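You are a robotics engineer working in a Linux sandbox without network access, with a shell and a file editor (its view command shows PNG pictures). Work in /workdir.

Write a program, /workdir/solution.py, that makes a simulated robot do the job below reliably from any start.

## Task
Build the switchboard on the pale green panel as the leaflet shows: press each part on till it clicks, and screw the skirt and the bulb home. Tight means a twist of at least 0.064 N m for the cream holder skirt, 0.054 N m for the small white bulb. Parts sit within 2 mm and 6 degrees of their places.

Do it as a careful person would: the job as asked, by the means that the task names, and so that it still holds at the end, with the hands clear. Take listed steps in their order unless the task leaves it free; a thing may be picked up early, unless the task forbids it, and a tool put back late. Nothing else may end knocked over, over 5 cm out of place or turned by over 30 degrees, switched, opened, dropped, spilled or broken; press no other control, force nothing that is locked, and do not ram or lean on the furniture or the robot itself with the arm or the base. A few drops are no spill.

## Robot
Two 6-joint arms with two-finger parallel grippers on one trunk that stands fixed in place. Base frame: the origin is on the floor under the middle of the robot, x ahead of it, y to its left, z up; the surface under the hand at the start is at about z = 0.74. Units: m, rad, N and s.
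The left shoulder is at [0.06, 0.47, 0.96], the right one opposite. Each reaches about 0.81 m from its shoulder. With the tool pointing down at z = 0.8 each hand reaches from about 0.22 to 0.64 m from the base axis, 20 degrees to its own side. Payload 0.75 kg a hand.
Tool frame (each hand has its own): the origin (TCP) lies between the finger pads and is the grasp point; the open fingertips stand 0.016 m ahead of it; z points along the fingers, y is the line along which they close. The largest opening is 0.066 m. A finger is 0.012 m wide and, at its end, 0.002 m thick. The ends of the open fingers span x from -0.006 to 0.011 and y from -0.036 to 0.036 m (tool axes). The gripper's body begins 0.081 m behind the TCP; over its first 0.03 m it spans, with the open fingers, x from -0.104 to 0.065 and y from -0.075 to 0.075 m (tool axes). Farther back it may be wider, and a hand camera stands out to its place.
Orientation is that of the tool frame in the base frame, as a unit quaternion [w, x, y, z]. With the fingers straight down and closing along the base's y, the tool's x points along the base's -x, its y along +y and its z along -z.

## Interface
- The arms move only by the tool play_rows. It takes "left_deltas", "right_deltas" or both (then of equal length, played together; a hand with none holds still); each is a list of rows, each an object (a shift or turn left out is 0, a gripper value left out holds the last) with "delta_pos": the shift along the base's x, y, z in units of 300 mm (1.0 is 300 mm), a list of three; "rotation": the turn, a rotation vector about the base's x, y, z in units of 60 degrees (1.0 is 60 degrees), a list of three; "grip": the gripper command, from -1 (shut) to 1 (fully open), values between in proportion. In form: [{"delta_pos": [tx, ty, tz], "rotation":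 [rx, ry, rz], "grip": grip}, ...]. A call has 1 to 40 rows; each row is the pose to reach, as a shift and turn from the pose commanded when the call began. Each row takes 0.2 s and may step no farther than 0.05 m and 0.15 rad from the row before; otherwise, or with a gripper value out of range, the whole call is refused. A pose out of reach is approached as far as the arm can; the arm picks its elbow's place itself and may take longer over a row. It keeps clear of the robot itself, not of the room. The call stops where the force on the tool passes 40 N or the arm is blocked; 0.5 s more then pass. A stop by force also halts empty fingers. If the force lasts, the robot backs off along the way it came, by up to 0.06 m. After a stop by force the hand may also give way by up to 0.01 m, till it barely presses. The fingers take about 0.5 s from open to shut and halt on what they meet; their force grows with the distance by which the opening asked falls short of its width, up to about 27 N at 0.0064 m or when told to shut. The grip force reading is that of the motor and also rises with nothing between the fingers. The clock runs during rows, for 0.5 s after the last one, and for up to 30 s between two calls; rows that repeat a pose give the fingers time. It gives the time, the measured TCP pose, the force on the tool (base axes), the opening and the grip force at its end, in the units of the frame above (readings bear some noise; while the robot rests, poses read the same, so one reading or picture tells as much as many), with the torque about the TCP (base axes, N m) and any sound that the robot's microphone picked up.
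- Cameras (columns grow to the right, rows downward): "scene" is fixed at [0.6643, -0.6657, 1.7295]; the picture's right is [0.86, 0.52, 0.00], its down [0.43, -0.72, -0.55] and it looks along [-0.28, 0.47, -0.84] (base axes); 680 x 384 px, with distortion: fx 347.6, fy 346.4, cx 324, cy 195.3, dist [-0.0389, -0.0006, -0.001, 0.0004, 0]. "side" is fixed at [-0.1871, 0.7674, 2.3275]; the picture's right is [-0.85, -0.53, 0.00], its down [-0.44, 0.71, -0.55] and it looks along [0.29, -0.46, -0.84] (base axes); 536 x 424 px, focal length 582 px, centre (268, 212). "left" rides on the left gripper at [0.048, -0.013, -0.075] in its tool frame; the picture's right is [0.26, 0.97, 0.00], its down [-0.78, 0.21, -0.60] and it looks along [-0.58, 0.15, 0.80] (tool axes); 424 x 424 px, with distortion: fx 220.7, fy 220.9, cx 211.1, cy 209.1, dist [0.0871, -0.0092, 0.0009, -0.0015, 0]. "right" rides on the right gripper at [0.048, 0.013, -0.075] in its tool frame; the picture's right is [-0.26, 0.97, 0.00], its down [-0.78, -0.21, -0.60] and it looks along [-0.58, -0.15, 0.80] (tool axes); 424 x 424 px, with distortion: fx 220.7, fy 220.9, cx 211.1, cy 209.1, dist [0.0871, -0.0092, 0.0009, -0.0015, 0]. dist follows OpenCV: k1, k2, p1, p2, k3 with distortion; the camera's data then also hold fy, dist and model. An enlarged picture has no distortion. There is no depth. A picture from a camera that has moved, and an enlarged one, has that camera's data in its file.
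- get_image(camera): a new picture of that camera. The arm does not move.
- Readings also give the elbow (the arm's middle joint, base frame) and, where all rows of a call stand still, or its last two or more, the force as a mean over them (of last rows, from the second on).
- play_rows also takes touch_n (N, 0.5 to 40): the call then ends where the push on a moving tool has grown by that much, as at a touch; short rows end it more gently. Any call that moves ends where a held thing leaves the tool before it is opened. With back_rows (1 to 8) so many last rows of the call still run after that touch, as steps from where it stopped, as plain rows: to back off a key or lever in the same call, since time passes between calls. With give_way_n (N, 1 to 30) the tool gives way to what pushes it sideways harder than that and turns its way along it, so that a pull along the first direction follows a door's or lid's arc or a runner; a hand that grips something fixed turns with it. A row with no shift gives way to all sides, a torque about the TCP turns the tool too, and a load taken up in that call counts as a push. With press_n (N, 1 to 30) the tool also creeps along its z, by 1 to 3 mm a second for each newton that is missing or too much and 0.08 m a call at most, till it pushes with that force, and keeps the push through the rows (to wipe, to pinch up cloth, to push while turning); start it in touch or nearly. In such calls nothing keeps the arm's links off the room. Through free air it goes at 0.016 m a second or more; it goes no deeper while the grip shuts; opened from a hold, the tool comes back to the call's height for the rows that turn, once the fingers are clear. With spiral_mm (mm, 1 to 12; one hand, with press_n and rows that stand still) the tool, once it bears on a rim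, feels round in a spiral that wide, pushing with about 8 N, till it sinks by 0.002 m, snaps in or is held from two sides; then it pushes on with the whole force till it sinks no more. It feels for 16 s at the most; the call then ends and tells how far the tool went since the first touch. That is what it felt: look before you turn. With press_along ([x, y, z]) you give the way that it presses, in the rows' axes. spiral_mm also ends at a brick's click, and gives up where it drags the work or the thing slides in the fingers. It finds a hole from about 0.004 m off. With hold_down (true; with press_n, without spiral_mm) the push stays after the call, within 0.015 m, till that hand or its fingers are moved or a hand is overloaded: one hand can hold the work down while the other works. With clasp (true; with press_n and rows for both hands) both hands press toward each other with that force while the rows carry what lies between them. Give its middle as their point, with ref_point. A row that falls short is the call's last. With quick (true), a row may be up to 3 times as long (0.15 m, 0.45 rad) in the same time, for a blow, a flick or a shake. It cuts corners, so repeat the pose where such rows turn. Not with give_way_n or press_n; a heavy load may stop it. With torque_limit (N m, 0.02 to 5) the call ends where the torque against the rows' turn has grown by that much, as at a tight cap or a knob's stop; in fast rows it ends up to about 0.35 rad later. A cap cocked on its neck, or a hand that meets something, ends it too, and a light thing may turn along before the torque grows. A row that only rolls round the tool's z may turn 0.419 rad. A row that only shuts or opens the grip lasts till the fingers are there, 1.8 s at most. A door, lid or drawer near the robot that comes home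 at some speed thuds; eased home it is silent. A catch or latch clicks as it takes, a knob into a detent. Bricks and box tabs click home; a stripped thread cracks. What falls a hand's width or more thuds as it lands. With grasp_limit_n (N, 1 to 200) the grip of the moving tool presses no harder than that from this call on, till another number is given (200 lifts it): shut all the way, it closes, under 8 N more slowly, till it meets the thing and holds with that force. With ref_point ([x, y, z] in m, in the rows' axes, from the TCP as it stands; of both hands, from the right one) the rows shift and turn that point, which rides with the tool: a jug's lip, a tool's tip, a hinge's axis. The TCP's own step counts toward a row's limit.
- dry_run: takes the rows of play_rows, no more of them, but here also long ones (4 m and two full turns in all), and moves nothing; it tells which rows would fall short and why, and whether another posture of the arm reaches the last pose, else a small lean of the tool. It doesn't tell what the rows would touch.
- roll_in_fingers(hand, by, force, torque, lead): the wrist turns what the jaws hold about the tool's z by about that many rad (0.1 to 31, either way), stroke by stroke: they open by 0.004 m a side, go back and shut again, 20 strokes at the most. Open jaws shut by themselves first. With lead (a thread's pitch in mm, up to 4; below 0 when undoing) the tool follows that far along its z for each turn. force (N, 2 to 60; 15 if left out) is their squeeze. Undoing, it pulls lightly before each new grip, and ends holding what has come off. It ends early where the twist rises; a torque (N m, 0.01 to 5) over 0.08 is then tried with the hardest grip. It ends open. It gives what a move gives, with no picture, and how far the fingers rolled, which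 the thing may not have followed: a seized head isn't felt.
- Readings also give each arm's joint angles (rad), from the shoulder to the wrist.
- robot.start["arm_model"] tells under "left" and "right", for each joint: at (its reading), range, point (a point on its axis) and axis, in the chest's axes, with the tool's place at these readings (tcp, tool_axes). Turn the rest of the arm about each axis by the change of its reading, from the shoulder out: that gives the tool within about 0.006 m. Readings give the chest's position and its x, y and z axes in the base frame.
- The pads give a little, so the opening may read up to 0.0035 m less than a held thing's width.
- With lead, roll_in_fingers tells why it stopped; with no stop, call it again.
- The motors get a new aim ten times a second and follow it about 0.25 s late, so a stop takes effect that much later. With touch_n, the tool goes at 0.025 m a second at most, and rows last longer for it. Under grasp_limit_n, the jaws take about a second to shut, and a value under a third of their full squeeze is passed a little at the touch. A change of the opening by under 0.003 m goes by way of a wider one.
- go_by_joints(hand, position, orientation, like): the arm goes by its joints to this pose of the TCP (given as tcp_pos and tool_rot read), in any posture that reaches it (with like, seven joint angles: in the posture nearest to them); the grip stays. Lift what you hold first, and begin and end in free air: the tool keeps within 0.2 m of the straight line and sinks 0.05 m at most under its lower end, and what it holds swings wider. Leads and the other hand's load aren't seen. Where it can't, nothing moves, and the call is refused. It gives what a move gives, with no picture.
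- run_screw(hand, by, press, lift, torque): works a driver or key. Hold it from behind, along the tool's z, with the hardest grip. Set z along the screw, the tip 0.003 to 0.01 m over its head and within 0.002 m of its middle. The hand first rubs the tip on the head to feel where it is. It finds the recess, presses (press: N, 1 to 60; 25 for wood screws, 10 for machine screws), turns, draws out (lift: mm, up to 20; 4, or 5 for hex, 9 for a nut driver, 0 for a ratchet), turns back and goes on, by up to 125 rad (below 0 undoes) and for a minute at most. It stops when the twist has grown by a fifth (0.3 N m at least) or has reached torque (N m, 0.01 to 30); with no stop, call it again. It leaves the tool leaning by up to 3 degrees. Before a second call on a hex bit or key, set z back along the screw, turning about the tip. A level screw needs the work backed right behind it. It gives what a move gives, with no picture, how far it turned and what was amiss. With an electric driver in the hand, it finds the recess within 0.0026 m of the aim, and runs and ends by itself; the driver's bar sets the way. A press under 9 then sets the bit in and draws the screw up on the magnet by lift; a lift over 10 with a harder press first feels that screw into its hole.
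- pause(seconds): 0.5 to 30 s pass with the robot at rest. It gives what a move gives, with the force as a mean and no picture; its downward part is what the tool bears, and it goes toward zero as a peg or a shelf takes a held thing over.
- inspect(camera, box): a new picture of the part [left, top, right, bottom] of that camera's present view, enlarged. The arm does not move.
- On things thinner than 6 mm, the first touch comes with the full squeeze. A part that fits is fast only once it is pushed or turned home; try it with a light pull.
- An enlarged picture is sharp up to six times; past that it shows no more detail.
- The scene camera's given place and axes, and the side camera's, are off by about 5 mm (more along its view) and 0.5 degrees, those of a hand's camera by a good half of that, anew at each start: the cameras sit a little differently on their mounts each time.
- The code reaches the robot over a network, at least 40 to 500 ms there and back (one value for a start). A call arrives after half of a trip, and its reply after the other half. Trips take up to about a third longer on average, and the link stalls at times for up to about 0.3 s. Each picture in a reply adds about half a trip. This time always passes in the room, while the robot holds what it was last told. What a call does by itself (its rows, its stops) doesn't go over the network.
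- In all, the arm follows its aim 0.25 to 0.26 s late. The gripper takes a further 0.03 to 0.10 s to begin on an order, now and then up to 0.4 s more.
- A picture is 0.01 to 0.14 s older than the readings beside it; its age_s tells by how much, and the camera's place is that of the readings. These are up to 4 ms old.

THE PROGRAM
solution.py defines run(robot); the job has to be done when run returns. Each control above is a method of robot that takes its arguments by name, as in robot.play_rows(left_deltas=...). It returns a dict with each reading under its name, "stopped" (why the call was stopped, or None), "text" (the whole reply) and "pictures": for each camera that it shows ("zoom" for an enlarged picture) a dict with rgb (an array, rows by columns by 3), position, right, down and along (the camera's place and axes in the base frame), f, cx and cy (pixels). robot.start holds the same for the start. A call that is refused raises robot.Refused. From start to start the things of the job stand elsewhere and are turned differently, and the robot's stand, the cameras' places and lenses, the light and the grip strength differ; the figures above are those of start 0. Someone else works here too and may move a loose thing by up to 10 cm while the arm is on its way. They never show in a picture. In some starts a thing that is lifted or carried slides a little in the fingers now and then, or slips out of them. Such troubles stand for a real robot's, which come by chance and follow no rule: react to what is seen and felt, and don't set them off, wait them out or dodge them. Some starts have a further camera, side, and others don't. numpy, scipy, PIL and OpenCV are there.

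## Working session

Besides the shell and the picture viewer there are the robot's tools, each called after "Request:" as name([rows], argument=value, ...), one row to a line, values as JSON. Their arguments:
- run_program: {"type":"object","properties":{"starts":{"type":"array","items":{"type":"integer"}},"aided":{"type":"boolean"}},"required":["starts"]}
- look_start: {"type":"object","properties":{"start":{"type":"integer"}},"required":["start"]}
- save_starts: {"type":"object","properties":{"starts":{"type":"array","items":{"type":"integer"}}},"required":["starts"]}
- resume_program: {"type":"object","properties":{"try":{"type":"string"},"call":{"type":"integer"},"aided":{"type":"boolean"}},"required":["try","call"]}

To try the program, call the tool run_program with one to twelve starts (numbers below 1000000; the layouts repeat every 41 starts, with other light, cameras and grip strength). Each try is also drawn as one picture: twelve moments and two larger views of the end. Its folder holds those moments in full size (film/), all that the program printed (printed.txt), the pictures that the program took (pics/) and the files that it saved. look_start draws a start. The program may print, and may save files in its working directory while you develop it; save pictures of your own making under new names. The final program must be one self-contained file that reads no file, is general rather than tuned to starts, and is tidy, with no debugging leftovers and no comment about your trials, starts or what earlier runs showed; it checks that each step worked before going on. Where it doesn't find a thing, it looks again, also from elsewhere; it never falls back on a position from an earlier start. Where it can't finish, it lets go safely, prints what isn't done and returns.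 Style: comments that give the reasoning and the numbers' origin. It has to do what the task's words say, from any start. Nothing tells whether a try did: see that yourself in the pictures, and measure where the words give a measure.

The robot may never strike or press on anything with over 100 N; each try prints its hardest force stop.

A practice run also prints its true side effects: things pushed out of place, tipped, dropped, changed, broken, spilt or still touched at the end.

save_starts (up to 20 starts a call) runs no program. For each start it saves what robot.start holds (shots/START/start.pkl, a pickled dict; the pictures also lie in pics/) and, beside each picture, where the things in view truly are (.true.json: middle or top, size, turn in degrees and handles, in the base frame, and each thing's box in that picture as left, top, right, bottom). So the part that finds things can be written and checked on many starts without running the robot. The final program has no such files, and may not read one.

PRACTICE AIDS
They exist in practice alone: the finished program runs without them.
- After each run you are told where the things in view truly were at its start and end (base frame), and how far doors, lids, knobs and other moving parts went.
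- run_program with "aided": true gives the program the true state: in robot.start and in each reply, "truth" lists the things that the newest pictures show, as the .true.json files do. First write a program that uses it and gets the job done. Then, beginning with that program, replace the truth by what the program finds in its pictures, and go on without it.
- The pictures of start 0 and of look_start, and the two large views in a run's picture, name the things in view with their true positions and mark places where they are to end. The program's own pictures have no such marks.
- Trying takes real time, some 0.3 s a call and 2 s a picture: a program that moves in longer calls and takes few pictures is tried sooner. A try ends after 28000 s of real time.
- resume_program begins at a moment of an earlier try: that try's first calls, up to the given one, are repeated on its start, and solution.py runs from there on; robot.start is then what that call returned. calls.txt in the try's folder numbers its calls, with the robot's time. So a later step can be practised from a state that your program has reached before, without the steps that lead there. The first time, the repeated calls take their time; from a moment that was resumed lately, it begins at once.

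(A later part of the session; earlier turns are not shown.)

```bash
cd /workdir && wc -l src/*.py && cat dev/cfg.py
```

```text
   125 src/a_geometry.py
   306 src/b_arm.py
   100 src/c_panel.py
   158 src/d_shapes.py
   108 src/d_table.py
   172 src/e_room.py
   219 src/f_find.py
    90 src/f_fit.py
   300 src/g_plan.py
   195 src/h_work.py
   171 src/i_sight.py
   247 src/j_hands.py
   102 src/k_screw.py
   215 src/l_job.py
  2508 total
RESUME=None; SUB=range(19); CAP=2900
```

```bash
cd /workdir && cat src/k_screw.py src/l_job.py
```

```text
# ---------------------------------------------------------------------------------------------
# Screwing
# ---------------------------------------------------------------------------------------------

PITCHES = {"skirt": 2.5 * MM, "bulb": 3.6 * MM}
# The robot's stop on torque leaves out the joints' friction, so this is well over the 0.064 and
# 0.054 N m that are asked.
TIGHT = 0.09
# The stop comes late. At this grip (N) the fingers slip at about 0.15 N m, before the holder's
# catch gives at 0.2.
TWISTING_GRIP = 10
# Strokes are planned in notches, and made in rows that turn slowly.
NOTCH, ROW_TURN = 15 * DEG, 5 * DEG


class Screwing(Hands):
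    """Turns a part about its own axis, so the hand may lean as far as its reach needs."""

    def set_on(self, hold, seat, step):
        """Lower the part onto the start of its thread."""
        seat = self.line_up(hold, seat, step.depth)
        # The thread jerks a part into line as it takes it. In a firm grip that would lever the
        # holder out of its catch, so the part is let go just above it.
        if not self.slide_in(hold, seat, step.bearing + 3 * MM):
            raise Trouble(f"the {hold.thing.name} does not go down onto its thread")
        hold.thing.seated = True

    def plan_strokes(self, thing, seat):
        """The arm, the grasp at which a stroke begins, its width, and the stroke's angle."""
        grasps, best = Grasps(thing.kind), (np.inf,)
        # With the tool's axis through the part's, an upright hand turns by its last joint alone.
        held = thing.kind.turns[::-1, None] @ grasps.poses @ frame(position=PINCH * [1, 0, 0])
        openings = np.tile(grasps.widths + TAKING_GAP, len(held))
        for arm in self.arms:
            costs = rate_poses(arm, (seat @ held).reshape(-1, 4, 4), openings, self.room.solids(arm, thing))
            costs = worst = costs.reshape(held.shape[:2]) + grasps.costs
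            q = arm.joints_for(seat @ held)
            # From one notch to the next no joint may have to swing round.
            costs = np.where(np.abs(q - np.roll(q, 1, 0)).max(-1) < 3 * NOTCH, costs, np.inf)
            for notches in range(1, 9):
                worst = np.maximum(worst, np.roll(costs, -notches, 0))
                first, k = np.unravel_index(worst.argmin(), worst.shape)
                best = min(best, (worst[first, k] + 30 / notches, arm, held[first, k], grasps.widths[k],
                                  notches * NOTCH), key=lambda choice: choice[0])
        if not np.isfinite(best[0]):
            raise Trouble(f"no hand can turn the {thing.name}")
        log('  strokes', best[1].name, 'cost %.1f lean %.0f angle %.0f' % (best[0], angle_between(best[2][:3, 2], -UP) / DEG, best[4] / DEG))  #DEV
        return best[1:]

    def stroke(self, hold, seat, height, angle, grip):
        """Grip the part and turn it clockwise.

        Gives the angle by which the hand turned, and whether it met the twist of a tight part.
        """
        arm, angles = hold.arm, np.linspace(0, angle, int(round(angle / ROW_TURN)) + 1)
        poses = seat @ frame(spin(2, -angles)) @ hold.grasp
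        arm.settle(shifted(poses[0], height * UP), PINCH, 1 * MM)
        arm.grip_gently(grip)
        if not hold.firm:
            raise Missing(hold.thing)
        # The hand follows the thread and pushes with 4 N, so that it never pulls at the holder.
        heights = hold.height(seat) - PITCHES[hold.thing.name] * angles / (2 * np.pi)
        path = arm.joints_for(shifted(poses, heights[:, None] * UP))[1:]
        aims = [aim + 4 * arm.give(q) for q, aim in zip(path, arm.aims_for(path, SINKING)[0])]
        start, t0 = arm.pose, arm.torque[2]  #DEV
        stopped = arm.play(aims, torque_limit=TIGHT)
        turned = angles[np.argmin([gap(arm.pose, pose)[1] for pose in poses])]
        log('   stroke h %.1f turned %.0f dz %.1f tw %.2f>%.2f w %.1f sq %.1f' % (height * 1e3, turned / DEG, (arm.pose - start)[2, 3] * 1e3, t0, arm.torque[2], arm.width * 1e3, arm.squeeze), arm.force, 'STOP' if stopped else '')  #DEV
        if not stopped:
            arm.relax(2)
        elif "torque" not in stopped:
            raise Trouble(stopped)
        arm.open_to(hold.width + TAKING_GAP, grasp_limit_n=HARDEST)
        return turned, bool(stopped)

    def screw_home(self, thing, home):
        """Turn till the part is down and tight; breaks off, telling so, if a catch lets go."""
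        arm, grasp, width, angle = self.plan_strokes(thing, home)
        hold, stops, idle = Hold(arm, thing, grasp, width), 0, 0.0
        self.come_over(arm, thing.pose @ grasp, width + TAKING_GAP)
        seat, astray = self.see_seated(arm, thing, home)
        self.come_down(arm, shifted(seat @ grasp, astray[2, 3] * UP))
        lowest = astray[2, 3]
        # Five turns leave room for finding the start of the longer thread, which has three.
        for _ in range(int(10 * np.pi / angle) + 4):
            # If the part has stopped sinking without the twist, the fingers slip: grip harder.
            grip = TWISTING_GRIP * min(1 + 0.3 * (idle // np.pi), 1.9)
            turned, tight = self.stroke(hold, seat, astray[2, 3], angle, grip)
            height = max(astray[2, 3] - PITCHES[thing.name] * turned / (2 * np.pi), 0)
            back = np.linspace(turned, 0, int(2 * turned / NOTCH) + 2)
            arm.follow(arm.joints_for(shifted(seat @ frame(spin(2, -back)) @ grasp, height * UP)))
            thing.pose = shifted(home, height * UP)
            seat, astray = self.see_seated(arm, thing, home)
            idle = 0.0 if astray[2, 3] < lowest - 0.5 * MM else idle + turned
            lowest = lowest if idle else astray[2, 3]
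            # A hitch in the thread may stop one stroke. The part is tight when the next one
            # reaches the twist as well, before the hand has turned by much more than the pads give.
            stops = stops + 1 if tight and turned < 35 * DEG else int(tight)
            if self.loose_catches > 0 or stops >= 2 and astray[2, 3] < 2.5 * MM:
                self.let_go(arm)
                return self.loose_catches <= 0
        raise Trouble(f"the {thing.name} does not come home")
# ---------------------------------------------------------------------------------------------
# The job
# ---------------------------------------------------------------------------------------------

class Job(Screwing):
    """Works through the leaflet's steps, and picks itself up after trouble."""

    # The part of the present step, once it is in its seat.
    part = None

    @property
    def setbacks(self):
        """What a further try may get past; an odd picture can make a fit fail with a ValueError."""
        return Trouble, self.robot.Refused, ValueError

    def seat_pose(self, step):
        return self.room.panel @ frame(position=np.r_[np.array(SEATS[step.seat]) * MM, step.height])

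    def persist(self, action):
        """Repeat an action till it tells that it is done, recovering from what goes wrong.

        It gives up after 24 goes, or when the same thing has gone wrong six times.
        """
        trouble, troubles = None, collections.Counter()
        for _ in range(24):
            try:
                if isinstance(trouble, Stuck):
                    self.make_room(trouble.thing)
                elif trouble:
                    self.recover(isinstance(trouble, Missing) and trouble.thing is self.part
                                 and troubles[str(trouble)] > 1)
                trouble = None
                if action():
                    return
            except self.setbacks as error:
                log('  TROUBLE', type(error).__name__, error, where())  #DEV
                trouble = error
                troubles[str(error)] += 1
                if troubles[str(error)] >= 6:
                    break
        raise Trouble(trouble or "it does not come to an end")

    def recover(self, part_lost=False):
        """Get clear, and find out how things stand: in the hand, or else under it."""
        arm, hold = self.active, self.hold
        if hold and hold.filled and not hold.thing.seated:
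            self.part = None
            hold.failures += 1
            if hold.pose[2, 3] < PANEL_Z + 60 * MM:
                arm.move(self.hover_over(arm, arm.pose, UP, 12 * MM, hold.spots,
                                         self.room.solids(arm, hold.thing)), 0.006)
            if hold.failures <= PATIENCE:
                self.see_held(hold)
            return
        point = carry(arm.pose, PINCH[None])[0]
        if point[2] < PANEL_Z + 0.09:
            arm.relax()
            self.let_go(arm)
        self.hold = None
        if part_lost and self.part and not self.part.clicked:
            self.part.seated = False
        gone = [thing for thing in (hold and hold.thing, self.part) if thing and not thing.seated]
        self.room.things = [thing for thing in self.room.things if thing not in gone]
        if self.part in gone:
            self.part = None
        self.find_panel_again()
        self.search_near(point)

    def pick_up(self, thing):
        step = next(step for step in self.steps if step.part == thing.name)
        self.planner = Planner(self.arms, self.room, thing, self.seat_pose(step), self.rng)
        self.take(thing, self.planner.taking())

    def clear_spot(self, point):
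        """Move the part that lies at a point to a place where it is easy to take."""
        def things_there():
            return [t for t in self.room.loose() if np.linalg.norm(t.middle - point) < 25 * MM]

        if not self.hold and things_there():
            self.examine(things_there()[0])
        if not self.hold and things_there():
            self.pick_up(things_there()[0])
        if self.hold:
            self.set_down(self.hold, self.planner.placing(self.hold, to_stay=True)[0])
        return not things_there()

    def make_room(self, thing):
        """Move one of a part's neighbours away: a leaning hand needs about 15 cm of free table."""
        near = [t.middle for t in self.room.loose() if 0 < np.linalg.norm(t.middle - thing.middle) < 0.15]
        if near:
            self.clear_spot(near[self.rng.integers(len(near))])

    def is_hemmed_in(self, thing):
        """Whether the parts that are seated before this one will leave no good grasp on it."""
        last = max(k for k, step in enumerate(STEPS) if step.part == thing.name)
        built, grasps = copy.copy(self.room), Grasps(thing.kind)
        built.things = [Thing(step.part, self.kinds[step.part], self.seat_pose(step)) for step in STEPS[:last]]
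        return all(rate_places(arm, thing.kind, levelled(thing)[None], grasps.poses, grasps.widths + TAKING_GAP,
                               built.solids(arm))[0].min() > 9 for arm in self.arms)

    def fetch(self, step):
        """One grasp's worth of the part's way; tells whether it is now in its seat."""
        if not self.hold:
            self.pick_up(self.locate(step.part, self.seat_pose(step)))
        hold = self.hold
        fit_to_seat = hold.thing.name == step.part and hold.failures < PATIENCE
        goal, is_seat = self.planner.placing(hold, self.seat_pose(step) if fit_to_seat else None)
        if not is_seat:
            self.set_down(hold, goal)
            return False
        try:
            (self.set_on if step.part in PITCHES else self.press_on)(hold, goal, step)
        finally:
            if hold.thing.seated:
                self.part = hold.thing
                self.part.pose = shifted(self.seat_pose(step), step.bearing * (step.part in PITCHES) * UP)
        self.let_go(hold.arm)
        return True

    def mend(self, step):
        """Press on parts, the likeliest first, till every catch holds again.

        A catch takes only when its own part is pushed, not by way of what sits on that part. Of
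        a stack, the lower part has the longer lever against it and is the likelier to be loose.
        """
        def distance(thing):
            return np.round(np.linalg.norm((thing.pose - self.part.pose)[:2, 3]), 2)

        self.due += self.doubts.pop(step.seat, 0)
        fast = sorted((thing for thing in self.room.things if thing.clicked),
                      key=lambda thing: (distance(thing), thing.pose[2, 3]))
        stack = [thing for thing in fast if distance(thing) == 0]
        # A finger may have brushed a neighbour. With other doubts open, its click would prove nothing.
        neighbours = [thing for thing in fast if 0 < distance(thing) < 0.075 and not self.doubts]
        # Pressing may loosen the other part of the stack, so that can take a few rounds.
        for thing in 3 * stack + neighbours + 2 * stack:
            if self.loose_catches > 0:
                log('  MEND', self.loose_catches, thing.name)  #DEV
                most = 21 if "carrier" in thing.name else 15
                (self.press_again if self.room.is_covered(thing) else self.push_home)(thing, most)
        if self.loose_catches > 0:
            log('  UNBALANCED', self.loose_catches)  #DEV
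            self.doubts[step.seat] = self.loose_catches
        self.due -= self.loose_catches

    def secure(self, step):
        """Make the part in its seat fast; tells whether it is, with all the others."""
        part = self.part
        if step.part in PITCHES:
            self.mend(step)
            return self.screw_home(part, self.seat_pose(step))
        for press in (self.push_home, self.press_again):
            if not part.clicked:
                press(part, 21)
        self.mend(step)
        self.see_seated(self.active, part, part.pose)  #DEV
        return part.clicked

    def do_step(self, step):
        self.part = None
        self.due += step.part not in PITCHES
        self.persist(lambda: (self.part or self.fetch(step)) and self.secure(step))
        self.part.pose = self.seat_pose(step)
        self.steps.remove(step)

    def prepare(self):
        """Calibrate the arms on the panel, find the parts, and fetch out those behind the panel."""
        for tries_left in (2, 1, 0):
            try:
                self.calibrate()
                break
            except self.setbacks:
                log('  TROUBLE in calibration', where())  #DEV
                if not tries_left:
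                    raise
        self.persist(lambda: self.survey() or True)
        for point in sorted((t.middle for t in self.room.loose() if self.is_hemmed_in(t)), key=tuple):
            log('EARLY', point * 1e3)  #DEV
            # What can't be moved now gets another chance when its turn comes.
            with contextlib.suppress(Trouble):
                self.persist(lambda: self.clear_spot(point))

    def stand_clear(self):
        """Put down what is still in the fingers, and park the hand."""
        arm = self.active
        for _ in range(3):
            try:
                if self.hold and self.hold.filled and not self.hold.thing.seated:
                    self.hold.failures += PATIENCE
                    self.set_down(self.hold, self.planner.placing(self.hold)[0])
                if arm and arm.pose[2, 3] < PANEL_Z + 0.1:
                    self.let_go(arm)
                if arm:
                    self.travel(arm, self.parked(arm))
                return
            except self.setbacks as error:
                print(f"In getting clear: {error}.")


def run(robot):
    job = Job(robot)
    try:
        job.prepare()
        # The leaflet's order is binding, so the work ends at a step that can't be done.
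        for step in STEPS:
            job.do_step(step)
    except job.setbacks as error:
        print(f"Stopped: {error}.")
    job.stand_clear()
    for step in job.steps:
        print(f"Not done: {step.part} at the seat of the {step.seat}.")
    for seat in job.doubts:
        print(f"Not sure: a catch at or near the {seat} may not be holding.")
    if not job.steps and not job.doubts:
        print("The switchboard is built: every catch has clicked, and the skirt and the bulb are tight.")
```

```bash
cd /workdir && cat src/a_geometry.py src/b_arm.py
```

```text
import collections
import contextlib
import copy
import itertools

import cv2
import numpy as np
from scipy.optimize import least_squares
from scipy.spatial.transform import Rotation

MM = 0.001
DEG = np.pi / 180
UP = np.array([0.0, 0.0, 1.0])


# ---------------------------------------------------------------------------------------------
# Poses and pictures
# ---------------------------------------------------------------------------------------------

def spin(axis, angle):
    """Turn about the x (0), y (1) or z (2) axis; `angle` may be an array."""
    angle = np.asarray(angle, float)
    i, j = (axis + 1) % 3, (axis + 2) % 3
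    m = np.zeros(angle.shape + (3, 3))
    m[..., axis, axis] = 1
    m[..., i, i] = m[..., j, j] = np.cos(angle)
    m[..., j, i] = np.sin(angle)
    m[..., i, j] = -m[..., j, i]
    return m


def turn(vector):
    return Rotation.from_rotvec(vector).as_matrix()


def turn_vector(matrix):
    return Rotation.from_matrix(matrix).as_rotvec()


def frame(rotation=np.eye(3), position=(0, 0, 0)):
    """4 x 4 pose; both arguments may carry leading array axes."""
    rotation, position = np.asarray(rotation, float), np.asarray(position, float)
    t = np.zeros(np.broadcast_shapes(rotation.shape[:-2], position.shape[:-1]) + (4, 4))
    t[..., :3, :3], t[..., :3, 3], t[..., 3, 3] = rotation, position, 1
    return t


def inverse(t):
    back = np.swapaxes(t[..., :3, :3], -1, -2)
    return frame(back, -(back @ t[..., :3, 3:])[..., 0])


def carry(t, points):
    """Points (n x 3) taken through one pose or through a stack of poses."""
    return np.asarray(points, float) @ np.swapaxes(t[..., :3, :3], -1, -2) + t[..., None, :3, 3]


def carry_faces(t, faces):
    return carry(t, faces.reshape(-1, 3)).reshape(-1, 4, 3)


def shifted(t, offset):
    return frame(t[..., :3, :3], t[..., :3, 3] + offset)


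def unit(v):
    v = np.asarray(v, float)
    return v / np.maximum(np.linalg.norm(v, axis=-1, keepdims=True), 1e-12)


def angle_between(a, b):
    return np.arccos(np.clip(np.sum(unit(a) * unit(b), -1), -1, 1))


def gap(a, b):
    """Distance and angle from one pose to another."""
    return (np.linalg.norm(a[:3, 3] - b[:3, 3]),
            np.linalg.norm(turn_vector(a[:3, :3] @ b[:3, :3].T)))


def blend(a, b, share):
    rotation = turn(share * turn_vector(b[:3, :3] @ a[:3, :3].T)) @ a[:3, :3]
    return frame(rotation, a[:3, 3] + share * (b[:3, 3] - a[:3, 3]))


def camera_pose(picture):
    u, _, vt = np.linalg.svd(np.array([picture[k] for k in ("right", "down", "along")]).T)
    return frame(u @ vt, picture["position"])


class View:
    """An enlarged picture (these have no distortion) with the pose of its camera."""

    def __init__(self, picture, pose):
        self.rgb = np.asarray(picture["rgb"])
        self.f = float(picture["f"])
        self.centre = np.array([picture["cx"], picture["cy"]], float)
        self.size = np.array(self.rgb.shape[1::-1])
        self.pose = pose

    @property
    def eye(self):
        return self.pose[:3, 3]

    def project(self, points):
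        """Pixels and depths of points in the base frame."""
        c = (points - self.eye) @ self.pose[:3, :3]
        depth = np.maximum(c[..., 2], 1e-4)
        return c[..., :2] * (self.f / depth)[..., None] + self.centre, depth

    def contains(self, pixels, margin=0):
        return ((pixels >= margin) & (pixels <= self.size - 1 - margin)).all(-1)

    def shows(self, points):
        """Whether all the points are in the picture, and none is behind a finger."""
        return self.contains(self.project(points)[0], 4).all() and not hidden(points, self.eye, self.screens).any()

    def rays(self, pixels):
        flat = (np.asarray(pixels, float) - self.centre) / self.f
        return np.concatenate([flat, np.ones_like(flat[..., :1])], -1) @ self.pose[:3, :3].T

    def on_level(self, pixels, z):
        """Where the pixels' rays meet the level plane at height z."""
        rays = self.rays(pixels)
        return self.eye + rays * ((z - self.eye[2]) / np.minimum(rays[..., 2], -1e-6))[..., None]
# ---------------------------------------------------------------------------------------------
# The arms
# ---------------------------------------------------------------------------------------------

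# Link lengths from robot.start["arm_model"]. The left arm is the right one with joints 1, 4 and
# 6 counted the other way round, so one set of formulas serves both.
UPPER_ARM, ELBOW_BEND = np.hypot(0.06, 0.3), np.arctan2(0.06, 0.3)
FOREARM, HAND = 0.3, 0.1998
# The joints' ranges, less room for calibration offsets and lag. The elbow and the wrist pitch
# also keep off their straight positions, where friction alone reads as 40 N.
JOINT_LOW = np.array([-2.9, -1.7, 0.74, -2.9, 0.25, -2.9])
JOINT_HIGH = np.array([2.9, 1.21, 2.9, 2.9, 2.1, 2.9])
# Friction and the arm's weight leave each joint off its aim: by the first row after it has moved
# forward, by the second after it has moved back. Small steps to and fro show these figures,
# which only start the running estimate in Arm.
LAG = np.array([[-0.14, 0.37, 0.2, -0.11, -0.08, -0.08], [0.14, 2.8, 0.7, 0.11, 0.2, 0.08]]) * DEG
# The arm trembles as it moves, so in steps smaller than these a joint lags less than that.
TREMBLE = np.array([0.05, 0.02, 0.15, 0.15, 0.18, 0.12]) * DEG
# The servos' stiffness in N m a radian, from the force readings against the joints' deflection.
# At the panel this makes the hand press with about 0.6 N for each millimetre that it aims lower.
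STIFFNESS = np.array([100, 200, 240, 45, 45, 10])
SINKING = np.array([0, 1, 0, 0, 0, 0])
DOWNWARD = np.diag([-1.0, 1.0, -1.0])
FULL_OPENING = 0.066


def forward(q, shoulder):
    """Tool pose(s) at joint angles q."""
    q = np.moveaxis(np.asarray(q, float), -1, 0)
    upper, fore = q[1] + ELBOW_BEND, q[1] + q[2]
    out = UPPER_ARM * np.sin(upper) + FOREARM * np.sin(fore)
    wrist = np.stack([out * np.cos(q[0]), out * np.sin(q[0]),
                      UPPER_ARM * np.cos(upper) + FOREARM * np.cos(fore)], -1)
    rotation = spin(2, q[0]) @ spin(1, fore) @ spin(2, q[3]) @ spin(1, q[4]) @ spin(2, q[5])
    return frame(rotation, shoulder + wrist + HAND * rotation[..., 2])


def backward(tool, shoulder):
    """Joint angles (elbow up, wrist pitched down) for tool pose(s); too far gives a straight arm."""
    x, y, z = np.moveaxis(tool[..., :3, 3] - HAND * tool[..., :3, 2] - shoulder, -1, 0)
    cosine = (x * x + y * y + z * z - UPPER_ARM ** 2 - FOREARM ** 2) / (2 * UPPER_ARM * FOREARM)
    elbow = np.arccos(np.clip(cosine, -1, 1))
    upper = (np.arctan2(np.hypot(x, y), z)
             - np.arctan2(FOREARM * np.sin(elbow), UPPER_ARM + FOREARM * np.cos(elbow)))
    waist = np.arctan2(y, x)
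    m = np.swapaxes(spin(2, waist) @ spin(1, upper + elbow), -1, -2) @ tool[..., :3, :3]
    return np.stack([waist, upper - ELBOW_BEND, elbow + ELBOW_BEND,
                     np.arctan2(m[..., 1, 2], m[..., 0, 2]),
                     np.arccos(np.clip(m[..., 2, 2], -1, 1)),
                     np.arctan2(m[..., 2, 1], -m[..., 2, 0])], -1)


def grip_for(opening):
    return float(np.clip(2 * opening / FULL_OPENING - 1, -1, 1))


class Trouble(Exception):
    """A step has gone wrong in a way that another try may put right."""


class Missing(Trouble):
    """A part is not in the seat that it was put in."""

    def __init__(self, thing):
        super().__init__(f"the {thing.name} is not in its seat as it should be")
        self.thing = thing


class Stuck(Trouble):
    """No hand can get at a loose part."""

    def __init__(self, thing):
        super().__init__(f"no grasp takes the {thing.name}")
        self.thing = thing


class Arm:
    """One arm, addressed in true joint angles: the readings plus the calibrated offsets."""

    def __init__(self, robot, name):
        self.robot, self.name = robot, name
        self.side = 1 if name == "left" else -1
        start = robot.start
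        self.shoulder = np.array(start["arm_model"][name]["point"][1]) + start["chest position"]
        self.lens, self.snaps, self.pops = start["pictures"][name], 0, 0
        self.note(start)
        self.given_mount = inverse(self.read_pose) @ camera_pose(self.lens)
        self.mount = self.given_mount
        self.offsets = np.zeros(6)
        self.base = np.eye(4)
        self.aim, self.aim_known = self.read.copy(), False
        self.grip = 1.0
        self.lag = LAG.copy()

    def note(self, reply):
        """Take over the readings of a reply."""
        def value(key):
            return np.array(reply[f"{self.name}_{key}"], float)

        rotation = Rotation.from_quat(np.roll(value("tool_rot"), -1)).as_matrix()
        self.read_pose = frame(rotation, value("tcp_pos"))
        self.read = backward(self.read_pose, self.shoulder)
        self.force, self.torque = value("ft_force"), value("wrist_torque")
        self.width, self.squeeze = float(value("width")), float(value("finger_force"))
        self.reply = reply
        self.listen(reply)

    def listen(self, reply):
        """A catch snaps as it takes, and pops as it lets go."""
        heard = " ".join(line for line in reply["text"].splitlines() if line.startswith("heard"))
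        self.snaps += heard.count("snap")
        self.pops += heard.count("pop")

    # ----- kinematics

    @property
    def q(self):
        return self.read + self.offsets

    @property
    def pose(self):
        return self.pose_at(self.q)

    def pose_at(self, q):
        return self.base @ forward(q, self.shoulder)

    def joints_for(self, tool):
        return backward(inverse(self.base) @ tool, self.shoulder)

    def room(self, q):
        """How far (rad) joint angles are from the nearest limit; below 0 they are out of range."""
        read = q - self.offsets
        return np.minimum(read - JOINT_LOW, JOINT_HIGH - read).min(-1)

    def jacobian(self, q):
        here, moved = self.pose_at(q), self.pose_at(q + 1e-6 * np.eye(6))
        return np.hstack([moved[:, :3, 3] - here[:3, 3],
                          turn_vector(moved[:, :3, :3] @ here[:3, :3].T)]).T / 1e-6

    # ----- moving

    def play(self, aims, grips=None, **options):
        """Send the joint aims as rows, splitting steps that are too long for one row."""
        grips = [self.grip] * len(aims) if grips is None else grips
        steps, last = [], self.aim
        for aim, grip in zip(aims, grips):
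            distance, angle = gap(forward(last, self.shoulder), forward(aim, self.shoulder))
            count = int(max(distance / 0.046, angle / 0.138)) + 1
            steps += [(last + (aim - last) * (k + 1) / count, grip) for k in range(count)]
            last = aim
        for first in range(0, len(steps), 40):
            origin, rows = forward(self.aim, self.shoulder), []
            for aim, grip in steps[first:first + 40]:
                tool = forward(aim, self.shoulder)
                rotation = turn_vector(tool[:3, :3] @ origin[:3, :3].T)
                rows.append({"delta_pos": ((tool[:3, 3] - origin[:3, 3]) / 0.3).tolist(),
                             "rotation": (rotation / (60 * DEG)).tolist(), "grip": float(grip)})
            self.note(self.robot.play_rows(**{f"{self.name}_deltas": rows}, **options))
            self.aim, self.grip = aim, grip
            trace(self)  #DEV
            if self.reply["stopped"] or "out of reach" in self.reply["text"]:
                # The robot has dropped the rest of the rows; it now aims about where it is.
                self.aim, self.aim_known = self.read - self.lag.mean(0), False
                return self.reply["stopped"] or "out of reach"
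        return None

    def lag_after(self, ways):
        """The lag of joints that have moved forward (1), back (-1) or not at all (0)."""
        return (self.lag[0] * (1 + ways) + self.lag[1] * (1 - ways)) / 2

    def aims_for(self, path, ways=0):
        """Aims that lead each joint by its lag, and the way each joint moves last."""
        aims, last = [], self.q
        for q in path:
            ways, last = np.clip(ways + (q - last) / TREMBLE, -1, 1), q
            aims.append(q - self.offsets - self.lag_after(ways))
        return aims, ways

    def follow(self, path, rest=1, opening=None, free=True):
        """Go along true joint angles, then stand still for `rest` rows.

        A move through free air also tells how the joints lag in this posture.
        """
        aims, ways = self.aims_for(path)
        aims += [aims[-1]] * rest
        stopped = self.play(aims, None if opening is None else [grip_for(opening)] * len(aims))
        if stopped:
            raise Trouble(stopped)
        if free and rest and self.aim_known:
            # About half of each surprise is mere tremble. The shoulder's band is so wide that
            # a move shows only the edge it has run along.
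            shares = np.full((2, 6), 0.35)
            shares[:, 1] = 0.5 * (ways[1] == np.array([1, -1]))
            self.lag += shares * np.clip(self.read - self.aim - self.lag_after(ways), -0.8 * DEG, 0.8 * DEG)

    def joint_line(self, start, goal):
        """Joint angles from start to goal, a row apart."""
        fine = start + np.linspace(0, 1, 9)[:, None] * (goal - start)
        tools = self.pose_at(fine)
        distance, angle = np.max([gap(a, b) for a, b in zip(tools, tools[1:])], 0) * 8
        count = int(max(distance / 0.038, angle / 0.115, np.abs(goal - start).max() / 0.2)) + 1
        return [start + (goal - start) * (k + 1) / count for k in range(count)]

    def straight_line(self, start, goal, step=0.02):
        """Joint angles along a straight way of the tool."""
        distance, angle = gap(start, goal)
        count = int(max(distance / step, angle / 0.1)) + 1
        return list(self.joints_for(np.array([blend(start, goal, (k + 1) / count)
                                              for k in range(count)])))

    def move(self, goal, step=0.02, free=True):
        self.follow(self.straight_line(self.pose, goal, step), free=free)

    def open_to(self, opening, **options):
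        """Move the fingers alone; 0 shuts them on what is between them."""
        self.play([self.aim] * 2, [grip_for(opening)] * 2, **options)

    def grip_gently(self, force):
        """Under 8 N the fingers close slowly, so they meet a seated part without jolting it."""
        self.open_to(0, grasp_limit_n=6)
        self.open_to(0, grasp_limit_n=force)

    def give(self, q):
        """The servos are springs: this much more aim pushes straight down with one newton."""
        return self.jacobian(q)[:3].T @ -UP / STIFFNESS

    def relax(self, push=0):
        """Aim about where the arm is, so that it won't spring when it lets go.

        A push of a few newtons, which friction holds, keeps it from tugging at a catch.
        """
        aim = self.read - self.lag.mean(0) + push * self.give(self.q)
        # Near 40 N the robot may have backed off unasked, and rows would count from there.
        if np.linalg.norm(self.force) > 37:
            self.jump(aim)
        else:
            self.play([aim])

    def raised(self, q, height):
        """Joint angles with the tool higher. The shoulder alone does it, which always works."""
        out = np.linalg.norm((self.pose_at(q)[:3, 3] - self.shoulder)[:2])
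        return q - np.eye(6)[1] * height / max(out, 0.25)

    def astray(self, goal, point=np.zeros(3)):
        """Where a point of the tool is, counted from where it is at the goal."""
        return carry(self.pose - goal, point[None])[0]

    def steer(self, goal, point=np.zeros(3), free=True):
        """A step of a few millimetres, in which the point's place on the level matters most."""
        pose, jacobian = self.pose, self.jacobian(self.q)
        jacobian[:3] += np.cross(jacobian[3:].T, pose[:3, :3] @ point).T
        error = np.r_[-self.astray(goal, point), turn_vector(goal[:3, :3] @ pose[:3, :3].T)]
        allowed = np.array([0.15 * MM, 0.15 * MM, 0.5 * MM, 0.5 * DEG, 0.5 * DEG, 0.3 * DEG])
        # The elbow is the least exact joint, so it is spared. The shoulder overshoots when it
        # turns back, so it is held still unless the tool is much too low.
        for shoulder in (1.5, 1e-4):
            effort = np.diag(1 / (np.array([1.5, shoulder, 0.5, 1.5, 1.5, 1.5]) * DEG))
            step = np.linalg.lstsq(np.vstack([jacobian / allowed[:, None], effort]),
                                   np.r_[error / allowed, np.zeros(6)], rcond=None)[0]
            if not -0.3 * DEG < step[1] < 0.03 * DEG:
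                break
        self.follow([self.q + step], free=free)

    def settle(self, goal, point=np.zeros(3), within=0.7 * MM, tries=4):
        """Work off what friction left of the way, to `within` on the level and 1.5 mm in height."""
        for _ in range(tries):
            left = self.astray(goal, point)
            if np.linalg.norm(left[:2]) < within and -3 * MM < left[2] < 1.5 * MM and gap(self.pose, goal)[1] < 1.2 * DEG:
                break
            self.steer(goal, point)
        return np.linalg.norm(self.astray(goal, point))

    def jump(self, aim):
        """Go by the robot's own joint move, after which the aim is known exactly."""
        tool = forward(aim, self.shoulder)
        like = np.insert(aim * [-self.side, 1, 1, -self.side, 1, -self.side], 2, 0)
        orientation = np.roll(Rotation.from_matrix(tool[:3, :3]).as_quat(), 1)
        self.note(self.robot.go_by_joints(hand=self.name, position=tool[:3, 3].tolist(),
                                          orientation=orientation.tolist(), like=like.tolist()))
        self.aim, self.aim_known = aim, True

    # ----- looking

    def look(self, points=None, margin=1.15):
        """An enlarged picture round the given points (the whole view without them)."""
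        size = self.lens["rgb"].shape[0]
        middle, half = np.full(2, size / 2), size / 2
        if points is not None:
            c = carry(inverse(self.pose @ self.mount), points)
            flat = np.clip(c[:, :2] / np.maximum(c[:, 2:], 1e-3), -1.2, 1.2)
            r2 = (flat ** 2).sum(1, keepdims=True)
            k1, k2 = self.lens["dist"][:2]
            pixels = (flat * (1 + k1 * r2 + k2 * r2 ** 2) * self.lens["f"]
                      + [self.lens["cx"], self.lens["cy"]]).clip(0, size)
            # Enlarging more than six times adds no detail.
            half = np.clip(np.ptp(pixels, axis=0).max() / 2 * margin, size / 12, size / 2)
            middle = np.clip((pixels.min(0) + pixels.max(0)) / 2, half, size - half)
        box = np.clip(np.round(np.r_[middle - half, middle + half]), 0, size).astype(int)
        reply = self.robot.inspect(camera=self.name, box=box.tolist())
        picture = reply["pictures"]["zoom"]
        self.listen(reply)
        read = backward(camera_pose(picture) @ inverse(self.given_mount), self.shoulder)
        view = View(picture, self.pose_at(read + self.offsets) @ self.mount)
        view.read, view.tool, view.width = read, self.pose_at(read + self.offsets), self.width
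        view.screens, view.doubt = carry_faces(view.tool, finger_faces(self.width)), 1.0 * MM
        return view
```

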